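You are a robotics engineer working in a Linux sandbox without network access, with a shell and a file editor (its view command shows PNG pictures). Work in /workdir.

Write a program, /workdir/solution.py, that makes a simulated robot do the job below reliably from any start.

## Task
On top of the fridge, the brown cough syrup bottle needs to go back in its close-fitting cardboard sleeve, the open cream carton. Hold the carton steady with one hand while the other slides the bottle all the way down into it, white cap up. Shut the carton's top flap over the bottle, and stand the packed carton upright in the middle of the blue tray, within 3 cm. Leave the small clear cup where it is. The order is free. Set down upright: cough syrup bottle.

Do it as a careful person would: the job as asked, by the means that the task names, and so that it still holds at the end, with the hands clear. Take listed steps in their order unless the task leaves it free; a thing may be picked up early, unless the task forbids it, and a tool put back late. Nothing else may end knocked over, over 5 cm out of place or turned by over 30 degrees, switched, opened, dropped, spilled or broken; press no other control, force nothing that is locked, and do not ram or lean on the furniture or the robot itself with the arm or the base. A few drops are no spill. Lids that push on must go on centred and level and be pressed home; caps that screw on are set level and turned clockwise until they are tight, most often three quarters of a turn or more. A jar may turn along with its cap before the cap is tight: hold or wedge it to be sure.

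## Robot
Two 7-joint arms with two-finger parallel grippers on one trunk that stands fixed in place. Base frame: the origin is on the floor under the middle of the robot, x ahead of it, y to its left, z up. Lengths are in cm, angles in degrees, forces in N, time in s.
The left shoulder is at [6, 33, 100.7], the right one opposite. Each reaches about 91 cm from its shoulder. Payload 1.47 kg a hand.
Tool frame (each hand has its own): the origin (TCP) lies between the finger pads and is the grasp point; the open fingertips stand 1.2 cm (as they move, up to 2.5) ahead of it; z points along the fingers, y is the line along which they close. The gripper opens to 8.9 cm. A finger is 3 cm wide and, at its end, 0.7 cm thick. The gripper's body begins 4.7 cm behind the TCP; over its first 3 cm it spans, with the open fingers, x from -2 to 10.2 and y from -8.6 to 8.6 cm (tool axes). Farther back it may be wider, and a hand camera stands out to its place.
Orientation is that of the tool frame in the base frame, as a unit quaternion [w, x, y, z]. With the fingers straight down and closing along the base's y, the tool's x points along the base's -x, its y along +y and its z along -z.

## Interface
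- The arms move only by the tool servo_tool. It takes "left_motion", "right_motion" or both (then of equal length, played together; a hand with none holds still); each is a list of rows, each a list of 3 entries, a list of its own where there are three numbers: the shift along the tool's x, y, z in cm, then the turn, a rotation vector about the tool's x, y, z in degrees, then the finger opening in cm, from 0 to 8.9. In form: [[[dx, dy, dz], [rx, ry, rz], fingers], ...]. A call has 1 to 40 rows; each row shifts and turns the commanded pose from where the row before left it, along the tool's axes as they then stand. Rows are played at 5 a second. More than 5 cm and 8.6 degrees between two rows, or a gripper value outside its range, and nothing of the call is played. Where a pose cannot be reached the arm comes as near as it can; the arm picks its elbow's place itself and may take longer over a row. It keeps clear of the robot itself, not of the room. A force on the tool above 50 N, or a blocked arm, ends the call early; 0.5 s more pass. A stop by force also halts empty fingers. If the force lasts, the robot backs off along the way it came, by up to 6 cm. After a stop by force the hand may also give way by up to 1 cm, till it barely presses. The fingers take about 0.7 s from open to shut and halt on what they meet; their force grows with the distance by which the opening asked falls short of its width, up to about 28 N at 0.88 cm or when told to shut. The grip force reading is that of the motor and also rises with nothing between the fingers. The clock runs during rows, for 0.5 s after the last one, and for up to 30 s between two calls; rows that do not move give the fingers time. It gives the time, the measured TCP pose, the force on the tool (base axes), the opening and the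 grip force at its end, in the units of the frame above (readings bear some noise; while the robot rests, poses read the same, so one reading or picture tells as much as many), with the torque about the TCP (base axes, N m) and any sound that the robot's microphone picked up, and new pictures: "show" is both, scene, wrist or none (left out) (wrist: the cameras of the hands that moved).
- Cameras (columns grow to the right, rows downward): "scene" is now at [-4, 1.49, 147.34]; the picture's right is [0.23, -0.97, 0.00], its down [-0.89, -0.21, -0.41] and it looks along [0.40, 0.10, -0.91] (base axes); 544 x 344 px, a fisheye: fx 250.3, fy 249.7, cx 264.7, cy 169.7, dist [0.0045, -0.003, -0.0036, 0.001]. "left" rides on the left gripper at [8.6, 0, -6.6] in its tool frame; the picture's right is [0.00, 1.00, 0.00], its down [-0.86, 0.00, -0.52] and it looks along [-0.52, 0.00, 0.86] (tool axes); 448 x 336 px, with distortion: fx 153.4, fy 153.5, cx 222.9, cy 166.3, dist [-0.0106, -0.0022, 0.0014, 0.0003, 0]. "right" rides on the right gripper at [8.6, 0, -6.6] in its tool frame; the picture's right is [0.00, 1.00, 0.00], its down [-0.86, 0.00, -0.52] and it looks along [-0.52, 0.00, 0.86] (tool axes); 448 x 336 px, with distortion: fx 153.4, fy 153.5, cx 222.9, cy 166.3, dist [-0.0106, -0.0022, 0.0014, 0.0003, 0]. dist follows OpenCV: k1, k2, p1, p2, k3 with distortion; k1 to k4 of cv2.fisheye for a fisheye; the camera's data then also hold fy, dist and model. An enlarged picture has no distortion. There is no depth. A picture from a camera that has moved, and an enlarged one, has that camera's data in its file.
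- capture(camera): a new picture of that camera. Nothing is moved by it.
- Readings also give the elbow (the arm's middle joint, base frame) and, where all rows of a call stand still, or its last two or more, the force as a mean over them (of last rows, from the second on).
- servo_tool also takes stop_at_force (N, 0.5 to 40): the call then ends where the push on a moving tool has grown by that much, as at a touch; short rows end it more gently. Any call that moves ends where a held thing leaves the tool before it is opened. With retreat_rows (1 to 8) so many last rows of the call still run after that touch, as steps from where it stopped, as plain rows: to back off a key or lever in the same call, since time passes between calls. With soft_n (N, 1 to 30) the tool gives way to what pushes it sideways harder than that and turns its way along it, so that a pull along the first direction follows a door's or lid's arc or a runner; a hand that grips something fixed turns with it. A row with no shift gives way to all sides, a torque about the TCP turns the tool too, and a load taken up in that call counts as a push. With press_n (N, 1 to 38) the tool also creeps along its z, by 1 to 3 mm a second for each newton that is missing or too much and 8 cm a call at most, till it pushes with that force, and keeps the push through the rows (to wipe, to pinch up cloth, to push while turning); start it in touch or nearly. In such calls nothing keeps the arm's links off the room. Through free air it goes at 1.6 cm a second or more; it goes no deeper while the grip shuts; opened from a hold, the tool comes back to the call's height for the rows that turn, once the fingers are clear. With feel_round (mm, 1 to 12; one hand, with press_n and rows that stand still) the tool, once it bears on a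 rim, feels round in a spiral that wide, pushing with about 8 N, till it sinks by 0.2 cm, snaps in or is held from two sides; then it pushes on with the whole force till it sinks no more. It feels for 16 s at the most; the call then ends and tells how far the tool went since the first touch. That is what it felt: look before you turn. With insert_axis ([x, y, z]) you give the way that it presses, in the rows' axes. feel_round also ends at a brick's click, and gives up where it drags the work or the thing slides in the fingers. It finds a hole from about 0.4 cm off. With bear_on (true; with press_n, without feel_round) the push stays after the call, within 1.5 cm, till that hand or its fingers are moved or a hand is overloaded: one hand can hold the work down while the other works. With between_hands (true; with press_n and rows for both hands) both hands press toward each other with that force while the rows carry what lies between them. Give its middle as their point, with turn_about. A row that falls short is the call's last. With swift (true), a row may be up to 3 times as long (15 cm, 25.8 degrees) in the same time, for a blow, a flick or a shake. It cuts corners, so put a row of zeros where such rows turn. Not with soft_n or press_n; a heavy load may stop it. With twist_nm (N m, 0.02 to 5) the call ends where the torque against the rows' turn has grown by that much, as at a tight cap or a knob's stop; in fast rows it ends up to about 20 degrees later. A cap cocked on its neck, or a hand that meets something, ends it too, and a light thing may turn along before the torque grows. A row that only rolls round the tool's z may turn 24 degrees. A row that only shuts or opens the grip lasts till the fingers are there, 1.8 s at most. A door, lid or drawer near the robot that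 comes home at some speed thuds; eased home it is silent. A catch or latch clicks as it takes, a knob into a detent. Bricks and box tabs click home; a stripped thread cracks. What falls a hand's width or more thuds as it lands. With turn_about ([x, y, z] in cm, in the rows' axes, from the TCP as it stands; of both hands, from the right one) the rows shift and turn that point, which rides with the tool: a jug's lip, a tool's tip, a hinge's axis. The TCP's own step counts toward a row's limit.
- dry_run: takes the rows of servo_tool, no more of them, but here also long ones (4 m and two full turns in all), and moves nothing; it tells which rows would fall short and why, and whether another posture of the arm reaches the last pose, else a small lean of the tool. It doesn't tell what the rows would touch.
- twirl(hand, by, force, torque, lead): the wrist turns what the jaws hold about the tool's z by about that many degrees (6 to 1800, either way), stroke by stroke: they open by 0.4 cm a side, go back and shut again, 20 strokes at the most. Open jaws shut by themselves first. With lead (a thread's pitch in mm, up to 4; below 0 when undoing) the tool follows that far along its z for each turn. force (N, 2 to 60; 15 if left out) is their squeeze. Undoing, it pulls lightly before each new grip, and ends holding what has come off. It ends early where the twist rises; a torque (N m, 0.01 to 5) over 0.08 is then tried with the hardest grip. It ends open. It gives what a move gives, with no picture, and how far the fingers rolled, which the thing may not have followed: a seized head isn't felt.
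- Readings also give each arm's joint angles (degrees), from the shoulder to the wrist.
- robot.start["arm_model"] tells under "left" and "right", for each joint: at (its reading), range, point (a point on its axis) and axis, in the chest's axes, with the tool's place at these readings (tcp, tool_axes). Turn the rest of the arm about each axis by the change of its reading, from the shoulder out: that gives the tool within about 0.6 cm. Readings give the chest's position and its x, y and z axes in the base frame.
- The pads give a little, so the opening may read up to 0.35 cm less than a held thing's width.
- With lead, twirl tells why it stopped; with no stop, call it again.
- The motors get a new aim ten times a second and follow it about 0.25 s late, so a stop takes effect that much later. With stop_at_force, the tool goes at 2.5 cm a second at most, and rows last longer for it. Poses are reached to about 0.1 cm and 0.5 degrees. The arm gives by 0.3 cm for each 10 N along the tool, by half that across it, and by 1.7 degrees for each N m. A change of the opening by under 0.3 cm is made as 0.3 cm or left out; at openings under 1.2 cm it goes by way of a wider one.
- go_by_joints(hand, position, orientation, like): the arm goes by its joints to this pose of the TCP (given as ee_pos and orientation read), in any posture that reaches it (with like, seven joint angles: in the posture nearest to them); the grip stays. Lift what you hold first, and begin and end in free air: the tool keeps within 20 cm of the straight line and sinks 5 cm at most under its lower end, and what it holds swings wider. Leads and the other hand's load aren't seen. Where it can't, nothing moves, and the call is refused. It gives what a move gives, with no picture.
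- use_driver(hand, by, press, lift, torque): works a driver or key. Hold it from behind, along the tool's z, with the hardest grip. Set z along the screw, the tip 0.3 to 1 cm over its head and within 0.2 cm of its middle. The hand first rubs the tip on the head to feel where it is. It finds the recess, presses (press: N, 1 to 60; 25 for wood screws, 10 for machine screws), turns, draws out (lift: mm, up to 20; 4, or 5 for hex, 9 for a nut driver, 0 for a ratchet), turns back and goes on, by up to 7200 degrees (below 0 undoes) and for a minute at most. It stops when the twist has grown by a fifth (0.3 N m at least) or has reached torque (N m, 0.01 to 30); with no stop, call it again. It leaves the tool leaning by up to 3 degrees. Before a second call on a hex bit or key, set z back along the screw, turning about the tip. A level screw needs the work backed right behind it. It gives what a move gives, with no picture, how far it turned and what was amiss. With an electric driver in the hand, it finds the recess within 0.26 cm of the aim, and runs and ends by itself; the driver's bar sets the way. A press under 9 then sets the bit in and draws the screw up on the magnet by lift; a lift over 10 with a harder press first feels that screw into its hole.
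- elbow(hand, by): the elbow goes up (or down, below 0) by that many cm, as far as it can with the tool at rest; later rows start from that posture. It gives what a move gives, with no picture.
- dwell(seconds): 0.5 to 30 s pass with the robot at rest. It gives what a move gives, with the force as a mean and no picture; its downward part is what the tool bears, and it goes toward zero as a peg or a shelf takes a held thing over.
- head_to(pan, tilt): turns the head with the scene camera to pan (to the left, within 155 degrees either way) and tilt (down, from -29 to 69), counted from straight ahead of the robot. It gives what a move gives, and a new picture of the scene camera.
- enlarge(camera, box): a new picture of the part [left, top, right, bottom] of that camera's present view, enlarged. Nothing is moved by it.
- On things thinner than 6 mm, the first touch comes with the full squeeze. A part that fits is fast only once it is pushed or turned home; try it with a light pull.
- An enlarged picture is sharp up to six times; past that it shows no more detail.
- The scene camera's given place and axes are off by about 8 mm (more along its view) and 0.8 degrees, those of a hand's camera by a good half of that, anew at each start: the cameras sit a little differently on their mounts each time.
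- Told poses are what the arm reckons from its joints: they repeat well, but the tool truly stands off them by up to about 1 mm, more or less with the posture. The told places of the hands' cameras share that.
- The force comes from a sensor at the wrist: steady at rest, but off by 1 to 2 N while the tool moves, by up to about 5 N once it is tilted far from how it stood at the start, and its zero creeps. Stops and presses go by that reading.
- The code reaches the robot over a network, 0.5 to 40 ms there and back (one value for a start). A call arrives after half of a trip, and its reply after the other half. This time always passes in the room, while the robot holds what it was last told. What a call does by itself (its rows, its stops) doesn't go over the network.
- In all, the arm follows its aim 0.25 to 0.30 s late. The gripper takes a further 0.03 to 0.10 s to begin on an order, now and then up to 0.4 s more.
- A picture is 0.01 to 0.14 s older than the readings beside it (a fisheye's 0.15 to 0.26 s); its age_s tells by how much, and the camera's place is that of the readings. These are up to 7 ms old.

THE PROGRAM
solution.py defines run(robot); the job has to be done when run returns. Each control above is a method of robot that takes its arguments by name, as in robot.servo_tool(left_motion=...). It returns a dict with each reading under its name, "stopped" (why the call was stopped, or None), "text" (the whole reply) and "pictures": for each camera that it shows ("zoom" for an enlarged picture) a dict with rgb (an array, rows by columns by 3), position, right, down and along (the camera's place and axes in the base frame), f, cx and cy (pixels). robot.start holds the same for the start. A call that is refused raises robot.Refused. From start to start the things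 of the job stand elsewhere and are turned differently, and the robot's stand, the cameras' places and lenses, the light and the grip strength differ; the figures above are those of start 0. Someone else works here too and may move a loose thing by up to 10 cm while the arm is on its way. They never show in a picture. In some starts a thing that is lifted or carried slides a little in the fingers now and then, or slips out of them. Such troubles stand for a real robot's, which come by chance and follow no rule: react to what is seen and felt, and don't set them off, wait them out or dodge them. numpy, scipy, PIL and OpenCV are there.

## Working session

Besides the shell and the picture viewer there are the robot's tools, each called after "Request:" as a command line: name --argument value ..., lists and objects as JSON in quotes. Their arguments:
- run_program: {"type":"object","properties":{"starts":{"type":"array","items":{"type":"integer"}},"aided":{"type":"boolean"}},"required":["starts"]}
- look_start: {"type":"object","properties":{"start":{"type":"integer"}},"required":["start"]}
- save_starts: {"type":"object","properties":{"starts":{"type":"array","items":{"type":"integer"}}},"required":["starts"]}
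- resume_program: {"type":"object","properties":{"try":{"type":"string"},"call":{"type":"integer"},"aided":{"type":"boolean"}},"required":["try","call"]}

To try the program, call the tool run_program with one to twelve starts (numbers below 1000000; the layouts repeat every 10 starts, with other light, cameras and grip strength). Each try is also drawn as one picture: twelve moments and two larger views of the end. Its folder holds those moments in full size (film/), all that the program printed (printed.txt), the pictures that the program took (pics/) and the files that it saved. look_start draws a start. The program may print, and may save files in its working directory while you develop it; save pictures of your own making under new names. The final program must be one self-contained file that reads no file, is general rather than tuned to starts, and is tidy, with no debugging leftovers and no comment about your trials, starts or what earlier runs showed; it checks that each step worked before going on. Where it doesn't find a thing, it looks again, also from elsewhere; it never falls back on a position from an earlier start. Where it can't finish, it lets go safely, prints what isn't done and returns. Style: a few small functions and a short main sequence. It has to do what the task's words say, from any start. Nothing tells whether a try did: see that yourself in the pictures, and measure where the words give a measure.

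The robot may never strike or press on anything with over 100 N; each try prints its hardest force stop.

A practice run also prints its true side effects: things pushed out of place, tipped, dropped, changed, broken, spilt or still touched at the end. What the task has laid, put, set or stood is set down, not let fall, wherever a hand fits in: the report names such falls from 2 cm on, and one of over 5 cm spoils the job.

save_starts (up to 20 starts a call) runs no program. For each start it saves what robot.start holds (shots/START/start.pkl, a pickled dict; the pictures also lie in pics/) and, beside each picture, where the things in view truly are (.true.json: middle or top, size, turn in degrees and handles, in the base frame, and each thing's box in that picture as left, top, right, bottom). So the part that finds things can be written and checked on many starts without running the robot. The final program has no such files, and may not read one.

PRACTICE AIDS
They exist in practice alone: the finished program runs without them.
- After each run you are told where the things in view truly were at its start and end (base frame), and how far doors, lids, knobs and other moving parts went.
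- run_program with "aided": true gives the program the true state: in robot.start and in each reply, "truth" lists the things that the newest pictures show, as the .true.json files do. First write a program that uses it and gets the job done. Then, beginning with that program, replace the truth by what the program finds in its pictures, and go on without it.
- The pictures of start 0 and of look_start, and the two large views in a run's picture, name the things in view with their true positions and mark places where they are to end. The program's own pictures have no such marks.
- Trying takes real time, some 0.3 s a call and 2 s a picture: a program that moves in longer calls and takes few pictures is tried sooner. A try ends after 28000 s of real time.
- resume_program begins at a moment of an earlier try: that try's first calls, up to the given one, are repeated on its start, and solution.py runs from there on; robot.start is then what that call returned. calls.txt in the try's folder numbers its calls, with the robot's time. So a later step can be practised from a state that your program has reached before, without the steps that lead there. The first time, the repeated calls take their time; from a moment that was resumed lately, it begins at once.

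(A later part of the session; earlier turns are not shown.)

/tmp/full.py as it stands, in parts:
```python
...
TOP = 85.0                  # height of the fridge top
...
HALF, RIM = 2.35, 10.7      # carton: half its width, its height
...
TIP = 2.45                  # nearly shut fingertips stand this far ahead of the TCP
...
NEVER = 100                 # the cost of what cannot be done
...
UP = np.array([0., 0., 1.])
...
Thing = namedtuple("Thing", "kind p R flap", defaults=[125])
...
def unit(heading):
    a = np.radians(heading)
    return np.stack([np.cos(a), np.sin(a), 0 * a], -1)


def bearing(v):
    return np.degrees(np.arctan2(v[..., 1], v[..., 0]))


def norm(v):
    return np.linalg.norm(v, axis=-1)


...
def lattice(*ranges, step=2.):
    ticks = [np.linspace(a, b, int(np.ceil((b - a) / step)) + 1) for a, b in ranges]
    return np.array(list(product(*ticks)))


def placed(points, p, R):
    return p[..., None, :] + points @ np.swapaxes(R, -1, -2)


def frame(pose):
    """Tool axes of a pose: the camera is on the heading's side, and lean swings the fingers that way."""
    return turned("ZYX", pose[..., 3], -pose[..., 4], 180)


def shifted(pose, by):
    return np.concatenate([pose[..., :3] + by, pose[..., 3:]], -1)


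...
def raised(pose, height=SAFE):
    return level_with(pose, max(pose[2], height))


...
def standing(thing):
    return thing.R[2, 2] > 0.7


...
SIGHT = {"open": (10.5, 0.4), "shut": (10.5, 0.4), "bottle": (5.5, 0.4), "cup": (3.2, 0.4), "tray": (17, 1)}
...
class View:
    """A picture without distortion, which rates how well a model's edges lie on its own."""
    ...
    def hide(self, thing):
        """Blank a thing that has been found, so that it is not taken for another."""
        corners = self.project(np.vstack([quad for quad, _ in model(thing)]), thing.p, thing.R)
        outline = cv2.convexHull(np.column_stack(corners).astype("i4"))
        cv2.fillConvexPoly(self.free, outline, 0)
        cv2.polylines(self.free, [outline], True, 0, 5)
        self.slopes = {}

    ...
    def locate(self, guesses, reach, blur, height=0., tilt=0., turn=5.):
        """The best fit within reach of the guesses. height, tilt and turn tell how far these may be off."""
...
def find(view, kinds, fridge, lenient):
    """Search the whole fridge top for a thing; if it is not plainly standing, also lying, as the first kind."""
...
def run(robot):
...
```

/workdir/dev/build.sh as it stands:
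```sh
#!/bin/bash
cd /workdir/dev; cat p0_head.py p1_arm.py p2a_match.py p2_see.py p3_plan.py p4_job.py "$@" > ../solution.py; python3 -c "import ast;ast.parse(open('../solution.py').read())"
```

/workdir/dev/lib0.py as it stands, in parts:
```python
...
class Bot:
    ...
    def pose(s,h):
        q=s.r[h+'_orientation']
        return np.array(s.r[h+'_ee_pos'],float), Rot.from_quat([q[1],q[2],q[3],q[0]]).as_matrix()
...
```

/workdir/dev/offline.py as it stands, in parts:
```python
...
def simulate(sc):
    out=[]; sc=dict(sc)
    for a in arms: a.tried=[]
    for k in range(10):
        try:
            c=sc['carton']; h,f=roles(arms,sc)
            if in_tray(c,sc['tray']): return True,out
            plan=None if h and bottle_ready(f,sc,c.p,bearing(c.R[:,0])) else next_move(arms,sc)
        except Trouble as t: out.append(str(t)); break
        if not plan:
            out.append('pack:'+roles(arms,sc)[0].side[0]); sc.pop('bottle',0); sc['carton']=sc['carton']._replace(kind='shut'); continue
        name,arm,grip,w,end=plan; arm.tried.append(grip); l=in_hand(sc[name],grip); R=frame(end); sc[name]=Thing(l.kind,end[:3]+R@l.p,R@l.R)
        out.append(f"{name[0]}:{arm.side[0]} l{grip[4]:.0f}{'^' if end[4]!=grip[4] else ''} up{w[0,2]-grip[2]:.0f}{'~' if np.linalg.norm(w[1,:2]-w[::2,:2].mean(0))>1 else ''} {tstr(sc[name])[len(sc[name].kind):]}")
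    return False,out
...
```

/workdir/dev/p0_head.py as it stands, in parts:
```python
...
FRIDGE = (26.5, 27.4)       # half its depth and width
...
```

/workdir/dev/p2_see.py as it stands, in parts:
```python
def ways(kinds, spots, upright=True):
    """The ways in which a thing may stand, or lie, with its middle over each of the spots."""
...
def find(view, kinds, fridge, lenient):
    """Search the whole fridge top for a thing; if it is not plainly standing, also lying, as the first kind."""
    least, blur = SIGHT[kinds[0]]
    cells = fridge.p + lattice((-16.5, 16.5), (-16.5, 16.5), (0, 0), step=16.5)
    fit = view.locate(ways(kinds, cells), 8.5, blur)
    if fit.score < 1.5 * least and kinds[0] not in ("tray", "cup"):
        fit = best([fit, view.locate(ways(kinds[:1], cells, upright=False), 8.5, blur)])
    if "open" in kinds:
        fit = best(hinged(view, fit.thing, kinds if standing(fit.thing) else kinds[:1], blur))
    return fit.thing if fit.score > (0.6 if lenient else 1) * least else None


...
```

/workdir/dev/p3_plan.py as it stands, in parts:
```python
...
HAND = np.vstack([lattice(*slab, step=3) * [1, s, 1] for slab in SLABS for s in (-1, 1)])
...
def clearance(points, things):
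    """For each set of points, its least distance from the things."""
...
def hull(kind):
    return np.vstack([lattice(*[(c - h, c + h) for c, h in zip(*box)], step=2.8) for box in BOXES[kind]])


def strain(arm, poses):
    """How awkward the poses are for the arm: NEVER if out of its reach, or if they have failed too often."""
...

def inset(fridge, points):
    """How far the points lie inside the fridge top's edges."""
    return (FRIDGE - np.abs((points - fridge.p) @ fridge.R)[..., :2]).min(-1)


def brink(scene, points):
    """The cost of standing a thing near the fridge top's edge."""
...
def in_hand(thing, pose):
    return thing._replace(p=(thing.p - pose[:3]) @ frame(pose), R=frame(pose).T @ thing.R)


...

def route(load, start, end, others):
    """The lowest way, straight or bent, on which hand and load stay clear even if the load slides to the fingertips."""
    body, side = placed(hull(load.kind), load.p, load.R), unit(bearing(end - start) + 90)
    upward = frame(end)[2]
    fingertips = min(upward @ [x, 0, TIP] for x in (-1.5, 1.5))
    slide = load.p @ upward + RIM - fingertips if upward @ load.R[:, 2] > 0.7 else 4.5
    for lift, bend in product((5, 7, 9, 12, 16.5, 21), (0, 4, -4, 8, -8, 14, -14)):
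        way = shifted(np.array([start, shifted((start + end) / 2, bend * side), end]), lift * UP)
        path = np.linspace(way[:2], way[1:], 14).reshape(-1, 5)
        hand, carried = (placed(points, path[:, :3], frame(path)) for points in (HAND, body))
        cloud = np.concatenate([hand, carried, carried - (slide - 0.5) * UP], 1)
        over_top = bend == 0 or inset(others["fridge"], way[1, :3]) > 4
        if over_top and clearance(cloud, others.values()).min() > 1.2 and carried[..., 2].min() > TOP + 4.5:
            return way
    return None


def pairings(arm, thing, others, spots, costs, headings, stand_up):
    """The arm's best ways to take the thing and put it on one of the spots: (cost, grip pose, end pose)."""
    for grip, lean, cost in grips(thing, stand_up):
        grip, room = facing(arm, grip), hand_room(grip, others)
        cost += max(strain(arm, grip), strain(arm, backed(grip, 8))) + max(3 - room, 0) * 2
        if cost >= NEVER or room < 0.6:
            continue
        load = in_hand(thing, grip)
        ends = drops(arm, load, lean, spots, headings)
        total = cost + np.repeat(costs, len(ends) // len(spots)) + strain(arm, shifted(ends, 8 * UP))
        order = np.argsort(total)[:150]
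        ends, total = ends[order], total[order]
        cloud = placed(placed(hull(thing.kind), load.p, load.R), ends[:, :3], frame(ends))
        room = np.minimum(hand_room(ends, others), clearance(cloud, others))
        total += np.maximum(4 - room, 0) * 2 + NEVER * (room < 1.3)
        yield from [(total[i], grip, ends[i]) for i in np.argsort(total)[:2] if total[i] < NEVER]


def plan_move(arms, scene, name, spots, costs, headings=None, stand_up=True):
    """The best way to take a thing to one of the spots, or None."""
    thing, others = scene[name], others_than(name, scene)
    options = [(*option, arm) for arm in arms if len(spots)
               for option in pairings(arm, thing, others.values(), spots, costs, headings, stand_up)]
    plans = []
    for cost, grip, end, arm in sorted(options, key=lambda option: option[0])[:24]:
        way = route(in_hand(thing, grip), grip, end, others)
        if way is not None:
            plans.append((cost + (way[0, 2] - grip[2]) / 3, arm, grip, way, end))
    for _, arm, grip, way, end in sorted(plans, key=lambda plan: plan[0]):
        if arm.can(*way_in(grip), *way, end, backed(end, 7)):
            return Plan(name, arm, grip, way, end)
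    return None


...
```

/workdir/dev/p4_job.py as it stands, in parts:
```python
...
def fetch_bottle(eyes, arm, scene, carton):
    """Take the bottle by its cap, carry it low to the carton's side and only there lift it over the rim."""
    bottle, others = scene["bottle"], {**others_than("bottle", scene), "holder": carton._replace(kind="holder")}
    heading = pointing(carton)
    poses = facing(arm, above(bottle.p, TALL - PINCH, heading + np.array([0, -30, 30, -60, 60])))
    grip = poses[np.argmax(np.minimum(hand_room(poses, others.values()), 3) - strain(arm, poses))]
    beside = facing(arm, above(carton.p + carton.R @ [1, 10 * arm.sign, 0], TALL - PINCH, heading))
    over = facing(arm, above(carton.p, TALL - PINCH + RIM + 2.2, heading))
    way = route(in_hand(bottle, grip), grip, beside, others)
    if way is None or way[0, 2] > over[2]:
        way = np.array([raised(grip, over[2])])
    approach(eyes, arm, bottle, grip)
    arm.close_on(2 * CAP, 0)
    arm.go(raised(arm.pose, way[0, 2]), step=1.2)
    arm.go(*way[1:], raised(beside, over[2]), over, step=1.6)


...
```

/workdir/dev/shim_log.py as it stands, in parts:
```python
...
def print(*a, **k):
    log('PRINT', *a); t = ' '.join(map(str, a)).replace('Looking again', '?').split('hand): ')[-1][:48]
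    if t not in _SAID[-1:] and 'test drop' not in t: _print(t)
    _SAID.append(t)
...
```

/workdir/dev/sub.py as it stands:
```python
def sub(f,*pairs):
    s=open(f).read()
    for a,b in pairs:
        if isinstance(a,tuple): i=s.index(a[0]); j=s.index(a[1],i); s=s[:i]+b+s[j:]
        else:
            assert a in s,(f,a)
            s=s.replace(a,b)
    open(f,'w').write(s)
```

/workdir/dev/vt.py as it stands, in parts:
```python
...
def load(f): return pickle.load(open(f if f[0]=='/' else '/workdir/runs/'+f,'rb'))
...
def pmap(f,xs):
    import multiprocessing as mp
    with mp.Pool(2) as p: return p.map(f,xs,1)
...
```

View /workdir/runs/021_start54/film.png

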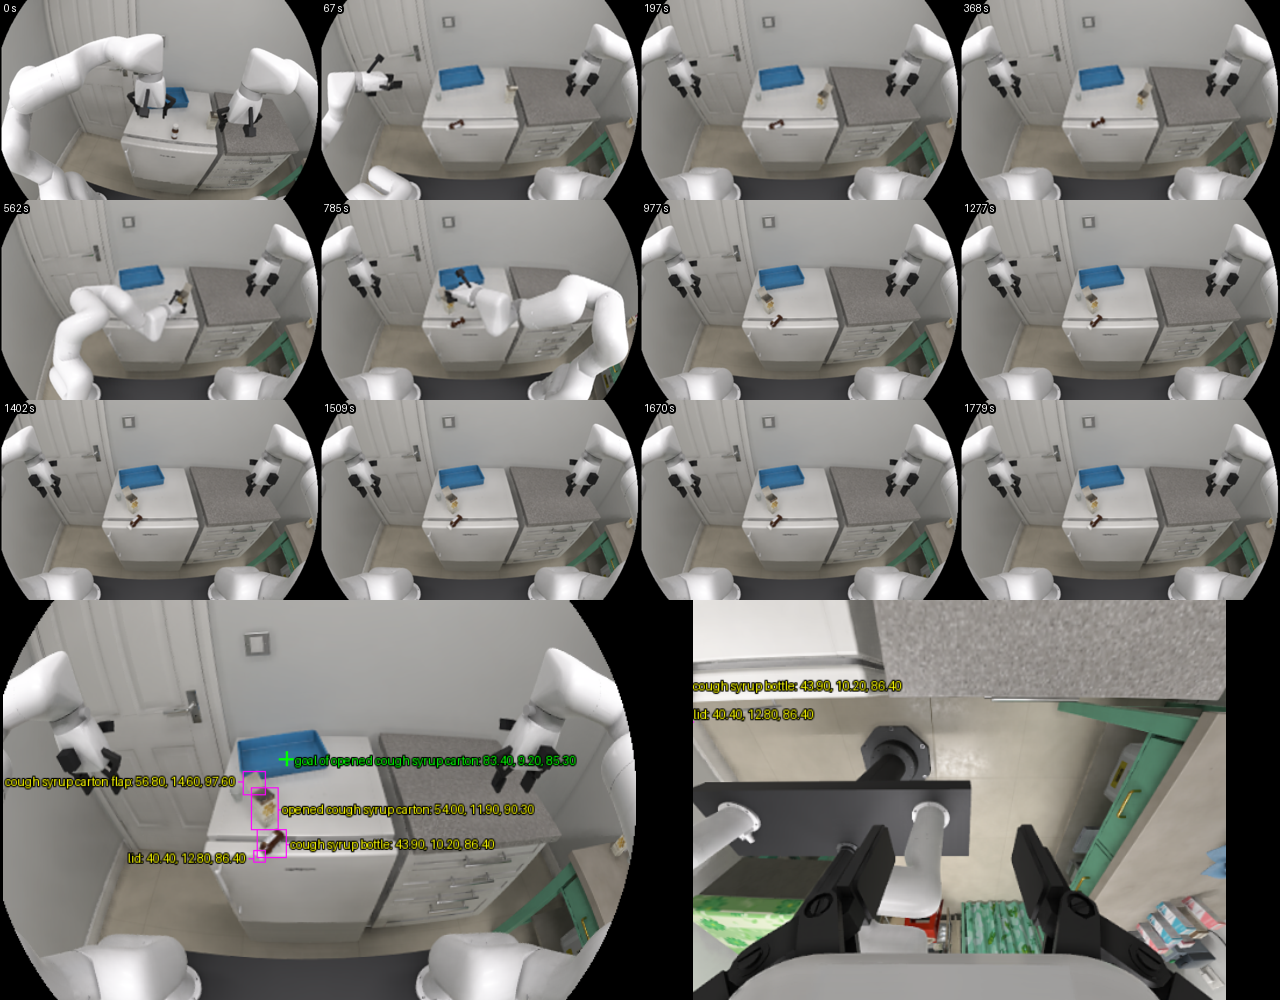

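```bash
cd /workdir/runs; for d in 01[3-7]_start* 021_start*; do [ -f $d/log.txt ] || continue; if grep -q "left the tool" $d/log.txt; then echo "== $d"; grep -v "^   z" $d/log.txt | awk '/^PLAN/{p=$0} /^#.*left the tool/{print "  " substr(p,1,8), substr($0,1,95); want=1} /^SCENE/{if(want){s=$0; sub(/\{.*/,"",s); sub(/fridge\([^)]*\)/,"",s); sub(/tray\([^)]*\)/,"",s); print "       " s; want=0}}'; fi; done
```

```text
== 013_start1
  PLAN car #51 90s let_go<park l [48.55  5.2  99.64] h-11 l-0.1 F[0.0, -0.2, -0.1] w4.16 g0.0 j[8, 7, 26, 
       SCENE  open(48.8,4.6,153) bottle(51.5,18.2,-1)  cup(49.9,26.2,-38) 
== 013_start3
  PLAN car #158 268s move<move l [66.82  9.3  97.23] h-21 l20.0 F[-0.1, -0.3, 0.1] w4.08 g0.0 j[10, 22, 14
       SCENE   cup(68.9,27.1,-2) shut(66.8,10.4,161 LYING) 
  PLAN car #261 476s move<move r [ 51.23  -8.32 100.59] h128 l-29.7 F[-0.3, -0.3, 0.0] w4.2 g0.1 j[21, 8, 
       SCENE  shut(48.9,-11.3,134 LYING)  cup(68.9,27.1,-2) 
== 013_start5
  PLAN car #98 166s fetch_bottle<fetch_bottle l [ 60.91  20.84 104.93] h-18 l0.3 F[-0.7, -0.2, 0.4] w0.0 g
       SCENE  open(45.4,5.9,13) bottle(62.2,17.5,-106 LYING)  cup(52.2,21.8,1) 
== 013_start9
  PLAN bot #53 99s let_go<park l [ 58.65  23.14 102.02] h-14 l50.1 F[-1.0, -0.6, 0.5] w0.0 g20.4 j[20, -10
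       SCENE  open(65.8,11.3,143) bottle(56.5,23.7,7)  cup(66.2,22.1,-4) 
  PLAN car #107 190s fetch_bottle<fetch_bottle l [ 56.58  23.75 101.29] h-21 l-0.1 F[-0.5, 0.4, -0.1] w0.4
       SCENE  open(56.9,9.4,39) bottle(55.7,22.1,3)  cup(66.2,22.1,-4) 
== 016_start9
  PLAN car #86 152s fetch_bottle<fetch_bottle l [ 56.56  23.2  101.24] h-20 l0.1 F[-0.3, 0.4, -0.4] w0.0 g
       SCENE  open(57.0,10.0,39) bottle(56.8,23.9,6)  cup(66.3,22.1,-3) 
== 017_start37
  PLAN car #86 159s fetch_bottle<fill l [ 48.83  21.29 101.07] h7 l0.1 F[0.4, 0.2, -0.3] w0.0 g21.4 j[-2, 
       SCENE  open(54.0,2.3,67) bottle(49.4,21.0,-5)  cup(64.2,22.1,-4) 
  PLAN car #123 216s fetch_bottle<fill l [ 46.87  13.41 101.19] h53 l0.1 F[0.1, 0.0, -0.5] w0.0 g22.6 j[-1
       SCENE  open(53.9,2.4,67) bottle(47.4,16.7,-4)  cup(64.2,22.1,-5) 
== 017_start46
  PLAN car #28 47s move<<module> r [52.78 -9.92 99.62] h2 l-0.1 F[-0.4, -0.6, -0.4] w4.22 g0.1 j[7, 10, 21
       SCENE  open(53.1,-10.4,1) bottle(47.9,25.2,-1)  cup(50.3,16.2,-5) 
  PLAN car #48 79s move<<module> r [48.53  6.34 99.65] h43 l20.1 F[-0.3, -0.5, -0.2] w4.11 g0.1 j[8, 8, 36
       SCENE  bottle(47.9,25.3,-3)  cup(50.2,16.2,17) open(54.7,11.5,42 LYING) 
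  PLAN bot #73 132s move<<module> l [ 47.82  25.18 101.09] h-62 l0.5 F[-0.4, 0.2, 0.2] w0.0 g16.2 j[9, -10
       SCENE  bottle(48.0,25.4,-15)  cup(50.3,16.2,-4) open(54.7,11.5,42 LYING) 
  PLAN car #220 441s move<<module> r [ 53.25  -0.69 100.81] h34 l34.9 F[-0.6, 0.0, -0.5] w4.14 g0.1 j[9, -
       SCENE  shut(53.3,-1.4,35)  cup(50.3,16.2,-6) 
== 021_start51
  PLAN car #31 58s feel<set_down l [48.95  4.67 98.15] h222 l-0.4 F[-0.4, 0.1, 2.3] w4.12 g0.2 j[0, 10, 36
       SCENE  open(49.1,4.9,41) bottle(51.9,18.2,-6)  cup(50.3,25.9,-21) 
== 021_start54
  PLAN bot #30 49s move<<module> l [51.59  8.91 95.88] h-30 l0.3 F[0.1, -0.5, -0.2] w0.0 g17.9 j[9, 9, 20,
       SCENE  open(62.3,-21.8,-178)  cup(63.2,22.4,-1) 
== 021_start57
  PLAN car #132 227s move<<module> l [ 53.24   6.55 104.44] h10 l50.5 F[0.3, 0.1, -0.4] w4.12 g0.0 j[-44, 
       SCENE  shut(54.9,5.4,120)  cup(63.2,21.9,-4) 
  PLAN car #152 256s move<<module> r [ 55.12   5.13 104.42] h30 l50.0 F[0.1, -0.3, -0.1] w4.2 g0.1 j[-93, 
       SCENE  shut(53.3,4.4,120)  cup(63.3,21.9,-7) 
```

```bash
cd /workdir/dev; cat > /tmp/ed.py <<'EOF'
from sub import sub
sub('p2_see.py',
('''    """Search the whole fridge top for a thing; if it is not plainly standing, also lying, as the first kind."""''',
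 '''    """Search the top of the fridge and its door; if the thing is not plainly standing, also lying (first kind)."""'''),
("lattice((-16.5, 16.5), (-16.5, 16.5), (0, 0), step=16.5)", "lattice((-24, 13), (-18.5, 18.5), (0, 0), step=18.5)"),
("ways(kinds, cells), 8.5, blur)", "ways(kinds, cells), 9.5, blur)"),
("upright=False), 8.5, blur)", "upright=False), 9.5, blur)"))
sub('p3_plan.py',
(("def route(", "def pairings("), '''def along(way):
    return np.linspace(way[:2], way[1:], 14).reshape(-1, 5)


def exposure(way, others):
    """How much of a way leads near edges and things, where a load that slips would land badly."""
    ground = along(way)[:, :3] * [1, 1, 0] + (TOP + 2) * UP
    danger = 1 + np.maximum(12 - inset(others["fridge"], ground), 0) + (9 - clearance(ground[:, None], others.values())) / 2
    return danger.mean() * norm(np.diff(way[:, :2], axis=0)).sum()


def route(load, start, end, others):
    """The lowest way, straight or bent, on which hand and load stay clear even if the load slides to the fingertips."""
    body, side = placed(hull(load.kind), load.p, load.R), unit(bearing(end - start) + 90)
    upward = frame(end)[2]
    fingertips = min(upward @ [x, 0, TIP] for x in (-1.5, 1.5))
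    slide = load.p @ upward + RIM - fingertips if upward @ load.R[:, 2] > 0.7 else 4.5
    level = [np.array([start, shifted((start + end) / 2, bend * side), end]) for bend in (0, 4, -4, 8, -8, 14, -14)]
    level = [way for way in level if inset(others["fridge"], way[1, :3]) > 4] or level[:1]
    for lift, way in product((5, 7, 9, 12, 16.5, 21), sorted(level, key=lambda way: exposure(way, others))):
        path = along(way := shifted(way, lift * UP))
        hand, carried = (placed(points, path[:, :3], frame(path)) for points in (HAND, body))
        cloud = np.concatenate([hand, carried, carried - (slide - 0.5) * UP], 1)
        if clearance(cloud, others.values()).min() > 1.2 and carried[..., 2].min() > TOP + 4.5:
            return way
    return None


'''))
EOF
PYTHONPATH=. python3 /tmp/ed.py; ./build.sh shim_log.py
sed -i "s/{'~' if np.linalg.norm(w\[1,:2\]-w\[::2,:2\].mean(0))>1 else ''}/{'~'+str(w[1,:2].round()) if np.linalg.norm(w[1,:2]-w[::2,:2].mean(0))>1 else ''}/" offline.py; timeout 500 python3 offline.py; sed -n 28,34p /workdir/runs/021_start54/calls.txt | cut -c1-150
```

```text
0 True ['c:r l0 up9~[60. -5.] (48.3,9.1,30)', 'pack:r', 'c:l l20 up12 (63.4,0.6,61)'] 3.7
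1 True ['c:l l0 up5 (48.1,4.4,42)', 'pack:r', 'c:l l20 up12 (72.7,16.5,76)'] 4.1
2 True ['b:l l0 up5 (60.5,16.3,13)', 'c:r l0 up5~[ 48. -13.] (48.4,-2.8,35)', 'pack:r', 'c:r l35 up12~[68.  3.] (74.4,-16.8,13)'] 8.6
3 True ['c:r l20 up5~[51.  0.] (52.7,14.1,45)', 'pack:r', 'c:r l50 up12 (75.4,6.9,30)'] 3.6
4 True ['b:l l0 up5~[60. 11.] (53.0,23.4,18)', 'c:r l0 up5~[ 61. -10.] (53.0,-0.4,50)', 'pack:r', 'c:l l50 up12 (83.4,9.2,73)'] 5.7
5 True ['c:r l0 up5 (45.7,6.8,45)', 'pack:r', 'c:r l20 up12 (61.9,-8.3,24)'] 5.4
6 True ['c:r l0 up5 (48.6,4.4,41)', 'pack:r', 'c:r l35 up12 (72.8,-2.4,25)'] 5.4
7 True ['b:l l0 up5~[57.  9.] (48.8,21.0,14)', 'c:r l65 up5~[ 49. -17.] (53.6,2.0,66)', 'pack:r', 'c:l l50 up12 (80.4,2.0,67)'] 6.1
8 True ['c:r l0 up5~[54. -8.] (50.7,-0.6,66)', 'pack:r', 'c:r l50 up12 (76.4,3.1,27)'] 3.4
9 True ['b:l l50 up9~[69. 18.] (55.8,23.4,-11)', 'c:l l0 up5 (55.8,9.1,40)', 'pack:r', 'c:r l50 up12~[67. -1.] (81.4,-2.9,22)'] 5.8
28 46.0 s servo_tool
29 47.7 s servo_tool
30 49.2 s servo_tool
31 50.8 s servo_tool
32 53.9 s servo_tool
33 55.7 s servo_tool
34 57.0 s go_by_joints
```

```bash
cd /workdir/dev; cat > /tmp/ed.py <<'EOF'
from sub import sub
sub('p3_plan.py',
(("def along(way):", "def pairings("), '''def sampled(way):
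    return np.linspace(way[:2], way[1:], 14).reshape(-1, 5)


def exposure(way, others):
    """How much of a way leads near edges and things, where a load that slips would land badly."""
    ground = sampled(way)[:, :3] * [1, 1, 0] + (TOP + 2) * UP
    edges, things = 12 - inset(others["fridge"], ground), 9 - clearance(ground[:, None], others.values())
    return (1 + np.maximum(edges, 0) + things / 2).mean() * norm(np.diff(way[:, :2], axis=0)).sum()


def courses(arm, start, end, others):
    """Straight and bent ways between two poses, the safest first."""
    side = unit(bearing(end - start) + 90)
    corners = [shifted((start + end) / 2, bend * side) for bend in (4, -4, 8, -8, 14, -14)]
    corners = [pose for pose in corners if inset(others["fridge"], pose[:3]) > 4 and strain(arm, raised(pose)) < NEVER]
    found = [np.array([start, corner, end]) for corner in ((start + end) / 2, *corners)]
    return sorted(found, key=lambda way: exposure(way, others))


def route(arm, load, start, end, others):
    """The lowest way on which hand and load stay clear, even if the load slides to the fingertips."""
    body, upward = placed(hull(load.kind), load.p, load.R), frame(end)[2]
    fingertips = min(upward @ [x, 0, TIP] for x in (-1.5, 1.5))
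    slide = load.p @ upward + RIM - fingertips if upward @ load.R[:, 2] > 0.7 else 4.5
    for lift, course in product((5, 7, 9, 12, 16.5, 21), courses(arm, start, end, others)):
        way = shifted(course, lift * UP)
        path = sampled(way)
        hand, carried = (placed(points, path[:, :3], frame(path)) for points in (HAND, body))
        cloud = np.concatenate([hand, carried, carried - (slide - 0.5) * UP], 1)
        if clearance(cloud, others.values()).min() > 1.2 and carried[..., 2].min() > TOP + 4.5:
            return way
    return None


'''),
("route(in_hand(thing, grip), grip, end, others)", "route(arm, in_hand(thing, grip), grip, end, others)"))
sub('p4_job.py', ("route(in_hand(bottle", "route(arm, in_hand(bottle"))
EOF
PYTHONPATH=. python3 /tmp/ed.py; ./build.sh shim_log.py; timeout 500 python3 offline.py; awk 'length>120{print FILENAME": "FNR": "length}' p*.py
```

```text
0 True ['c:r l0 up9~[60. -5.] (48.3,9.1,30)', 'pack:r', 'c:l l20 up12 (63.4,0.6,61)'] 3.4
1 True ['c:l l0 up5 (48.1,4.4,42)', 'pack:r', 'c:l l20 up12 (72.7,16.5,76)'] 3.8
2 True ['b:l l0 up5 (60.5,16.3,13)', 'c:r l0 up5~[ 48. -13.] (48.4,-2.8,35)', 'pack:r', 'c:r l35 up12~[68.  3.] (74.4,-16.8,13)'] 8.5
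3 True ['c:r l20 up5~[51.  0.] (52.7,14.1,45)', 'pack:r', 'c:r l50 up12 (75.4,6.9,30)'] 3.3
4 True ['b:l l0 up5~[60. 11.] (53.0,23.4,18)', 'c:r l0 up5~[ 61. -10.] (53.0,-0.4,50)', 'pack:r', 'c:l l50 up12 (83.4,9.2,73)'] 5.4
5 True ['c:r l0 up5 (45.7,6.8,45)', 'pack:r', 'c:r l20 up12 (61.9,-8.3,24)'] 5.2
6 True ['c:r l0 up5 (48.6,4.4,41)', 'pack:r', 'c:r l35 up12 (72.8,-2.4,25)'] 5.3
7 True ['b:l l0 up5~[57.  9.] (48.8,21.0,14)', 'c:r l65 up5~[ 49. -17.] (53.6,2.0,66)', 'pack:r', 'c:l l50 up12 (80.4,2.0,67)'] 5.8
8 True ['c:r l0 up5~[54. -8.] (50.7,-0.6,66)', 'pack:r', 'c:r l50 up12 (76.4,3.1,27)'] 3.2
9 True ['b:l l50 up9~[69. 18.] (55.8,23.4,-11)', 'c:l l0 up5 (55.8,9.1,40)', 'pack:r', 'c:r l50 up12~[67. -1.] (81.4,-2.9,22)'] 5.5
```

Request:
resume_program --try "021_start54" --call 30

```text
start 54: the program ran to its end; ended at 332 s after 165 calls; force stops 0; side effects: none; picture: runs/022_start54/film.png
truly, at the start (base frame, cm): cough syrup bottle middle [50.5, -0.2, 89.8], turned -32.0 degrees; opened cough syrup carton middle [61.6, -22.0, 90.3], turned 92.0 degrees; opened cough syrup carton top [61.6, -22.0, 85.3], turned 92.0 degrees; cough syrup carton flap middle [57.9, -22.1, 97.6], turned to 125.0 degrees (shut 0.0, open 170.0); blue stock tray top [83.4, 9.2, 85.3], turned -166.0 degrees; lid middle [50.5, -0.2, 94.2], turned -32.0 degrees; dosing cup middle [62.9, 22.0, 87.1], turned -180.0 degrees
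truly, at the end (base frame, cm): opened cough syrup carton middle [83.4, 9.4, 90.7], turned -17.0 degrees; opened cough syrup carton top [83.4, 9.4, 85.7], turned -17.0 degrees; cough syrup carton flap middle [83.4, 9.4, 96.2], turned to -0.0 degrees (shut 0.0, open 170.0); blue stock tray top [83.4, 9.2, 85.3], turned -166.0 degrees
truly, parts that move: cough syrup carton flap turns from 0 (shut) to 170 (open) degrees: 125 at the start, -0 to 125.6 on the way, -0 at the end; light switch rocker turns from -7 (shut) to 7 (open) degrees: 7 at the start, 7 to 7 on the way, 7 at the end; top supply chest drawer slides from 0 (shut) to 445 (open) mm: 0 at the start, 0 to 0 on the way, 0 at the end; door lever turns from 0 (shut) to 40 (open) degrees: -0 at the start, -0 to -0 on the way, -0 at the end
Done: the packed carton stands in the middle of
```

```bash
cd /workdir/runs/022_start54; grep -v "^   z" log.txt | cut -c1-170 | sed -n 1,42p; grep "^   z" log.txt | grep -v "hinged" | head -24
```

```text
#2 52s let_go<park l [ 51.49   8.94 102.93] h-30 l0.4 F[0.2, -0.4, 0.1] w7.56 g0.1 j[9, 7, 20, 99, -2, 74, 0]  
#3 55s park<clear_hands l [ 35.01  41.96 116.94] h-30 l0.3 F[0.0, -0.3, 0.3] w7.56 g0.0 j[-4, -30, -8, 111, -4, 99, -42]  
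#4 56s grip<park l [ 35.    41.99 116.95] h-30 l0.1 F[0.2, -0.3, 0.3] w7.56 g0.0 j[-5, -30, -8, 111, -4, 99, -42]  
#5 57s park<clear_hands l [ 35.    41.98 116.94] h0 l0.0 F[0.2, -0.5, 0.2] w7.56 g0.1 j[-8, -30, -6, 111, -3, 99, -14]  
#8 67s survey<survey l [ 41.94  33.01 117.03] h-38 l57.9 F[0.1, -0.2, 0.6] w7.56 g0.0 j[17, -58, -26, 147, 22, 44, -54]  
#11 70s park<survey l [ 35.09  42.07 117.03] h-38 l0.2 F[-0.1, -0.3, -0.2] w7.56 g0.0 j[8, -31, -16, 110, -8, 100, -45]  
#12 71s grip<park l [ 35.1   42.06 117.02] h-38 l0.2 F[-0.2, -0.2, 0.1] w7.56 g0.1 j[8, -31, -16, 110, -8, 100, -45]  
#13 72s park<survey l [ 34.98  41.95 116.95] h0 l0.2 F[-0.1, -0.1, 0.1] w7.56 g0.0 j[-8, -30, -6, 111, -3, 99, -14]  
SCENE fridge(74.2,2.6,1) open(62.1,-21.6,-178) bottle(42.1,10.2,117 LYING) tray(83.5,10.0,14) cup(63.0,22.6,-0) {'scene': array([-0.  , -0.72,  0.  ]), 'left': array([-0.
PLAN bottle ('right', array([ 41.62,  11.14,  88.52, 116.81, -10.  ]), array([57.21,  3.89, 91.  , 35.77, 80.  ]), 'lift', 7.0, 'bend', 0) 2.4s
#16 77s approach<move r [ 40.99  12.44 106.94] h117 l-10.3 F[-0.1, 0.0, -0.3] w7.6 g0.0 j[37, 28, 30, 65, -22, 96, -54]  
#19 83s feel<approach r [40.9  12.43 96.51] h116 l-9.7 F[-0.1, -0.2, -0.1] w7.6 g0.2 j[33, 27, 29, 84, -21, 78, -49]  
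#22 86s feel<approach r [41.27 12.12 92.94] h119 l-10.1 F[-0.5, -0.1, 0.0] w7.6 g0.1 j[32, 28, 29, 89, -23, 73, -52]  
#25 89s feel<approach r [41.49 11.25 88.49] h116 l-10.0 F[-0.1, 0.2, 0.1] w7.6 g0.1 j[32, 30, 28, 94, -24, 67, -48]  
#26 91s grip<close_on r [41.47 11.25 88.48] h116 l-10.0 F[-0.3, 0.2, 0.1] w3.65 g22.3 j[32, 30, 28, 94, -24, 67, -48]  
#27 93s move<<module> r [41.38 11.29 95.58] h116 l-10.2 F[-0.3, 0.0, -1.6] w3.65 g21.7 j[32, 26, 29, 87, -21, 76, -50]  
#28 98s move<<module> r [57.27  3.85 97.86] h36 l80.0 F[-0.7, 0.3, -1.7] w3.65 g22.1 j[-4, 38, 48, 131, 7, -61, -30]  
#29 102s feel<set_down r [57.34  3.84 91.29] h36 l80.1 F[-0.6, 0.2, -0.4] w3.65 g22.2 j[0, 50, 43, 128, 1, -68, -32] TOUCH 
#30 104s grip<let_go r [57.34  3.84 91.29] h36 l80.1 F[-0.4, 0.3, -0.3] w7.6 g0.0 j[0, 50, 43, 128, 1, -68, -32]  
#31 105s let_go<park r [51.75 -0.19 92.5 ] h36 l80.1 F[-0.8, 0.1, -0.4] w7.6 g0.1 j[-4, 43, 45, 143, 2, -75, -29]  
#32 110s park<clear_hands r [ 35.03 -42.1  116.9 ] h36 l-0.2 F[0.2, -0.2, 0.2] w7.6 g0.1 j[53, -45, -37, 108, -26, 109, -20]  
#33 111s grip<park r [ 35.16 -42.08 116.9 ] h36 l-0.3 F[0.3, 0.0, -0.1] w7.6 g0.1 j[53, -45, -37, 108, -27, 109, -20]  
#34 113s park<clear_hands r [ 35.   -41.99 116.97] h0 l-0.2 F[-0.2, 0.2, 0.1] w7.6 g0.1 j[-8, -30, -6, 111, -3, 99, -14]  
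SCENE fridge(74.2,2.7,1) open(62.1,-21.6,-178) bottle(59.6,5.8,-14) tray(83.5,10.0,14) cup(63.0,22.6,-0) {'scene': array([-0.  , -0.72,  0.  ]), 'left': array([-0.35, -0.
PLAN bottle ('left', array([ 59.63,   5.77,  91.  , -14.24,   0.  ]), array([ 53.48,  21.46,  91.  , -13.67,   0.  ]), 'lift', 5.0, 'bend', 4) 5.0s
#39 122s approach<move l [ 59.53   5.67 106.92] h-14 l-0.1 F[-0.1, -0.1, -0.5] w7.56 g0.1 j[15, 28, 19, 63, -9, 90, 17]  
#42 127s feel<approach l [59.4   5.62 99.08] h-14 l0.1 F[-0.3, -0.5, 0.2] w7.56 g0.0 j[13, 26, 19, 79, -8, 76, 18]  
#45 130s feel<approach l [59.46  5.49 95.44] h-14 l0.0 F[-0.1, -0.1, 0.5] w7.56 g0.1 j[13, 27, 19, 84, -9, 70, 19]  
#48 133s feel<approach l [59.44  5.44 91.04] h-14 l0.0 F[-0.5, -0.2, 0.2] w7.56 g0.0 j[13, 29, 18, 88, -10, 64, 19]  
#49 135s grip<close_on l [59.42  5.45 91.05] h-14 l0.0 F[-0.4, -0.2, 0.5] w3.72 g21.6 j[13, 29, 18, 88, -10, 64, 19]  
#50 136s move<<module> l [59.44  5.41 96.02] h-14 l0.0 F[-0.4, -0.2, -1.1] w3.72 g21.8 j[13, 27, 18, 83, -9, 71, 18]  
#51 139s move<<module> l [53.54 21.5  96.02] h-14 l0.0 F[0.0, -0.2, -1.4] w3.69 g21.0 j[-1, 4, 15, 113, -1, 63, 0]  
#52 143s feel<set_down l [53.65 21.49 91.12] h-14 l0.0 F[0.2, -0.1, 0.4] w3.69 g21.3 j[0, 8, 14, 118, -2, 55, 1] TOUCH 
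#53 144s grip<let_go l [53.58 21.49 91.08] h-14 l0.0 F[0.0, -0.1, 0.2] w7.56 g0.1 j[0, 7, 14, 118, -2, 55, 1]  
#54 146s let_go<park l [53.56 21.48 98.14] h-14 l0.0 F[0.0, 0.0, 0.0] w7.56 g0.1 j[0, 3, 14, 111, -1, 66, 0]  
#55 149s park<clear_hands l [ 34.85  41.89 116.98] h-14 l0.1 F[-0.1, -0.4, -0.2] w7.56 g0.1 j[-9, -30, -5, 111, -2, 99, -28]  
#56 150s grip<park l [ 34.88  41.86 116.97] h-14 l0.0 F[0.0, -0.5, -0.1] w7.56 g0.0 j[-9, -30, -5, 111, -2, 99, -28]  
#57 151s park<clear_hands l [ 34.99  42.   117.  ] h0 l0.0 F[-0.6, -0.2, 0.1] w7.56 g0.0 j[-9, -30, -5, 111, -3, 99, -14]  
SCENE fridge(74.2,2.7,1) open(62.1,-21.6,-178) bottle(53.7,21.9,2) tray(83.5,10.0,14) cup(62.9,22.6,-11) {'scene': array([-0.  , -0.72,  0.  ]), 'left': array([-0.33, -0.
PLAN carton ('right', array([ 62.1 , -21.56,  94.6 ,   2.38,   0.  ]), array([  53.71,    0.06,   94.6 , -130.28,    0.  ]), 'lift', 5.0, 'bend', 4) 3.4s
#62 158s approach<move r [ 62.12 -21.51 107.05] h2 l0.2 F[0.2, 0.1, 0.2] w7.6 g0.1 j[4, 20, 10, 74, -4, 86, 12]  
#65 162s feel<approach r [ 61.64 -22.15 102.62] h1 l-0.2 F[-0.1, 0.1, -0.4] w7.6 g0.0 j[3, 18, 10, 84, -3, 78, 11]  
   z7 survey fridge(74.2,3.4,1) 92.2 
   z7 find open(62.1,-20.9,-178) 19.5 
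   z7 find bottle(82.6,27.7,-20) 2.7 
   z7 find bottle(42.1,11.0,117 LYING) 8.5 
   z7 find tray(83.5,10.7,14) 30.5 
   z7 find cup(63.0,23.3,-0) 7.9 
   z10 aligned open(61.8,-21.4,-178) 18.0 
   z10 aligned bottle(42.4,10.8,112 LYING) 8.6 
   z10 aligned tray(83.6,9.6,14) 26.5 
   z10 aligned cup(63.0,22.4,3) 7.8 
   z18 inspect bottle(41.9,10.3,115 LYING) 8.9 
   z21 inspect bottle(42.2,10.5,119 LYING) 6.2 
   z24 inspect bottle(41.9,10.4,116 LYING) 6.5 
   z36 survey fridge(74.2,2.7,1) 104.5 
   z36 find open(62.1,-21.6,-178) 18.8 
   z36 find bottle(59.6,5.8,-14) 8.3 
   z36 find tray(83.5,10.0,14) 30.8 
   z36 find cup(63.0,22.6,-0) 7.8 
   z41 inspect bottle(59.4,5.6,0) 10.1 
   z44 inspect bottle(59.4,5.5,14) 7.3 
   z47 inspect bottle(59.5,5.4,31) 8.2 
   z59 survey fridge(74.2,2.7,1) 104.3 
   z59 find open(62.1,-21.6,-178) 18.1 
   z59 find bottle(53.7,21.9,2) 8.4 
```

```bash
cd /workdir/dev; cat vt.py | head -50
```

```text
# vision test helpers
import os; os.environ["OMP_NUM_THREADS"]="1"; os.environ["OPENBLAS_NUM_THREADS"]="1"
import sys,pickle,glob,time,numpy as np,cv2
src=''.join(open('/workdir/dev/'+f).read() for f in ('p0_head.py','p2a_match.py','p2_see.py','p3_plan.py'))
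exec(compile(src,'sol','exec'))
from view import sheet
np.set_printoptions(precision=2,suppress=True,linewidth=170)
def load(f): return pickle.load(open(f if f[0]=='/' else '/workdir/runs/'+f,'rb'))
def true(d,kind):
    T=d['truth']; t=T.get('carton' if kind in('open','shut') else 'tray_top' if kind=='tray' else kind)
    if t is None: return None
    if kind=='tray': return Thing(kind,np.r_[t['top'][:2],TOP],turned('Z',t['yaw']))
    return Thing(kind,np.r_[t['centre'][:2],t['foot_top_z'][0]],turned('Z',t['yaw']+90))
def draw(d,things,s=1,bias=0.):
    v=View(d['pic'],bias); im=cv2.resize(d['pic']['rgb'],None,fx=s,fy=s,interpolation=cv2.INTER_CUBIC)
    for t in things:
        pts,_,_=contours(t,(v.eye-t.p)@t.R,0.25 if t.kind not in('tray','fridge') else 1)
        for u in (np.column_stack(v.project(pts,t.p,t.R))+.5)*s-.5: cv2.circle(im,tuple(np.round(u*8).astype(int).tolist()),6,(255,0,0),-1,cv2.LINE_AA,3)
    return im
def crop(im,d,t,half,s=1):
    v=View(d['pic']); c=np.ravel(v.project(np.array([[0,0,5.]]),t.p,t.R))*s; r=int(half*v.f/np.linalg.norm(middle(t)-v.eye)*s)
    return cv2.getRectSubPix(im,(2*r,2*r),tuple(c.tolist()))
cv2.setNumThreads(1)
def pmap(f,xs):
    import multiprocessing as mp
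    with mp.Pool(2) as p: return p.map(f,xs,1)
FRONT=[42.3,37.3,37.6,46.7,47,32.5,37.8,42.8,42.3,47.4]; FY=[2,2,2,7,2,2,2,2,-3,2]
```

```bash
cd /workdir/dev
cat > t23.py <<'EOF'
from vt import *
def one(run):
    f=sorted(glob.glob(run+'/z*_scene.pkl'))[0]; d=load(f); v=View(d['pic'])
    fr=v.locate([Thing("fridge", np.array([x, 0, TOP]), np.eye(3)) for x in (56, 66, 76)],9,.7,turn=1.5).thing
    out=[]; t0=time.time()
    def raw(kinds):
        global SIGHT
        keep=View.locate; sc=[]
        def loc(s,*a,**k): r=keep(s,*a,**k); sc.append(r.score); return r
        View.locate=loc; t=find(v,kinds,fr,False); View.locate=keep
        return t,max(sc)
    for kinds in (['open'],['bottle'],['tray'],['cup']):
        t,s=raw(kinds); out.append(f"{kinds[0][0]}{s:.1f}"+(f"({t.p[0]:.0f},{t.p[1]:.0f}{'' if standing(t) else 'L'})" if t else '(-)'))
        if t: v.hide(t)
    el=time.time()-t0
    for kinds in (['open'],['bottle'],['cup']):
        t,s=raw(kinds); out.append(f"false {s:.1f}"+(f"({t.p[0]:.0f},{t.p[1]:.0f})" if t else ''))
    return run[-11:],' '.join(out),round(el,1)
for r in pmap(one,sorted(glob.glob('/workdir/runs/017_*')+glob.glob('/workdir/runs/021_*'))): print(*r)
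EOF
timeout 560 python3 t23.py
```

```text
017_start36 o22.6(53,-9) b9.4(49,27) t34.1(73,-1) c9.8(51,18) false 3.4 false 3.8 false 3.0 2.8
017_start37 o15.1(71,-18) b11.5(50,-3) t36.2(82,2) c7.9(65,22) false 4.7 false 4.3 false 2.9 7.8
017_start38 o18.9(51,-14) b11.0(46,13) t35.9(78,3) c7.5(57,8) false 7.8 false 2.8 false 2.5 2.7
017_start39 o18.1(66,12) b9.8(84,22) t25.7(82,-2) c8.2(66,23) false 6.6 false 4.2 false 3.8(94,-25) 2.6
017_start40 o17.7(65,-25) b15.2(47,23) t40.7(64,-1) c3.1(-) false 6.6 false 5.1 false 3.1 2.7
017_start41 o12.5(47,5) b13.5(50,17) t31.6(70,16) c6.4(48,25) false 4.1 false 3.9 false 2.1 7.9
017_start42 o24.4(41,-20) b14.4(63,7) t49.9(75,-18) c8.5(51,6) false 3.7 false 3.1 false 2.1 2.9
017_start43 o23.7(57,-12) b14.8(63,27) t32.0(75,7) c4.2(93,-21) false 7.8 false 4.1 false 4.1(86,36) 2.5
017_start44 o17.2(60,-22) b9.5(48,0) t22.4(80,9) c8.1(61,22) false 10.2 false 5.6(40,-25) false 2.0 2.7
017_start45 o17.2(44,-16) b12.8(64,22) t27.9(64,-8) c7.6(55,23) false 6.7 false 4.0 false 3.3(82,-26) 8.6
017_start46 o23.6(54,-11) b10.8(49,24) t34.5(74,-4) c9.1(51,15) false 6.1 false 4.5 false 2.5 2.8
017_start47 o15.1(70,-20) b12.9(49,-4) t32.8(80,0) c8.0(63,20) false 6.7 false 4.0 false 2.6 7.8
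021_start48 o18.4(49,-14) b12.4(44,14) t37.0(76,4) c7.5(55,8) false 3.8 false 3.4 false 2.6 3.0
021_start49 o16.5(66,11) b10.2(85,21) t27.6(83,-3) c8.7(67,22) false 6.9 false 4.9 false 2.9 3.0
021_start50 o16.8(67,-23) b14.6(49,25) t34.7(66,1) c2.5(-) false 7.6 false 4.5 false 2.5 3.0
021_start51 o14.1(48,5) b13.8(50,18) t30.4(71,16) c6.1(49,26) false 5.7 false 3.1 false 2.6 7.9
021_start52 o23.0(42,-21) b12.4(65,8) t30.9(78,-18) c9.3(52,7) false 9.2 false 4.1 false 2.1 2.8
021_start53 o22.7(60,-13) b15.8(66,27) t27.6(79,7) c3.9(97,-22) false 9.3 false 5.2 false 2.7 3.1
021_start54 o19.5(62,-21) b12.0(51,1) t30.7(84,11) c7.8(63,23) false 8.9 false 4.2 false 2.7 3.2
021_start55 o18.9(41,-18) b11.3(59,20) t31.6(60,-10) c8.2(50,21) false 9.4 false 2.6 false 3.6(71,29) 2.9
021_start56 o25.7(53,-11) b8.9(48,25) t34.0(73,-3) c7.7(50,16) false 7.3 false 4.7 false 3.4(83,-27) 2.9
021_start57 o16.8(72,-19) b12.3(50,-4) t32.1(82,0) c8.0(64,20) false 6.9 false 4.5 false 2.4 3.0
021_start58 o17.4(50,-13) b11.9(45,14) t28.9(77,4) c7.4(56,9) false 5.9 false 2.5 false 2.2 2.9
021_start59 o16.8(64,11) b10.2(82,21) t19.2(80,-2) c7.8(65,22) false 5.3 false 4.7 false 2.8 2.7
```

```bash
cd /workdir/dev; cat > /tmp/ed.py <<'EOF'
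from sub import sub
ins='''def inset(fridge, points):
    """How far the points lie inside the fridge top's edges."""
    return (FRIDGE - np.abs((points - fridge.p) @ fridge.R)[..., :2]).min(-1)


'''
sub('p3_plan.py',(ins,''))
open('p0_head.py','a').write('\n\n'+ins.rstrip('\n')+'\n')
sub('p2_see.py',
("""    return fit.thing if fit.score > (0.6 if lenient else 1) * least else None
""","""    if "cup" in kinds and inset(fridge, fit.thing.p) < 1.3:     # the fridge's own edge can pass for the clear cup
        return None
    return fit.thing if fit.score > (0.6 if lenient else 1) * least else None
"""))
EOF
PYTHONPATH=. python3 /tmp/ed.py; ./build.sh shim_log.py; tail -12 p0_head.py; awk 'length>120{print FILENAME": "FNR": "length}' p*.py
```

```text
def pointing(thing):
    """How a thing is turned: the heading of its hinge or, if it lies, of its top."""
    return bearing(thing.R[:, 0 if standing(thing) else 2])


def middle(thing):
    return thing.p + 5 * thing.R[:, 2]


def inset(fridge, points):
    """How far the points lie inside the fridge top's edges."""
    return (FRIDGE - np.abs((points - fridge.p) @ fridge.R)[..., :2]).min(-1)
```

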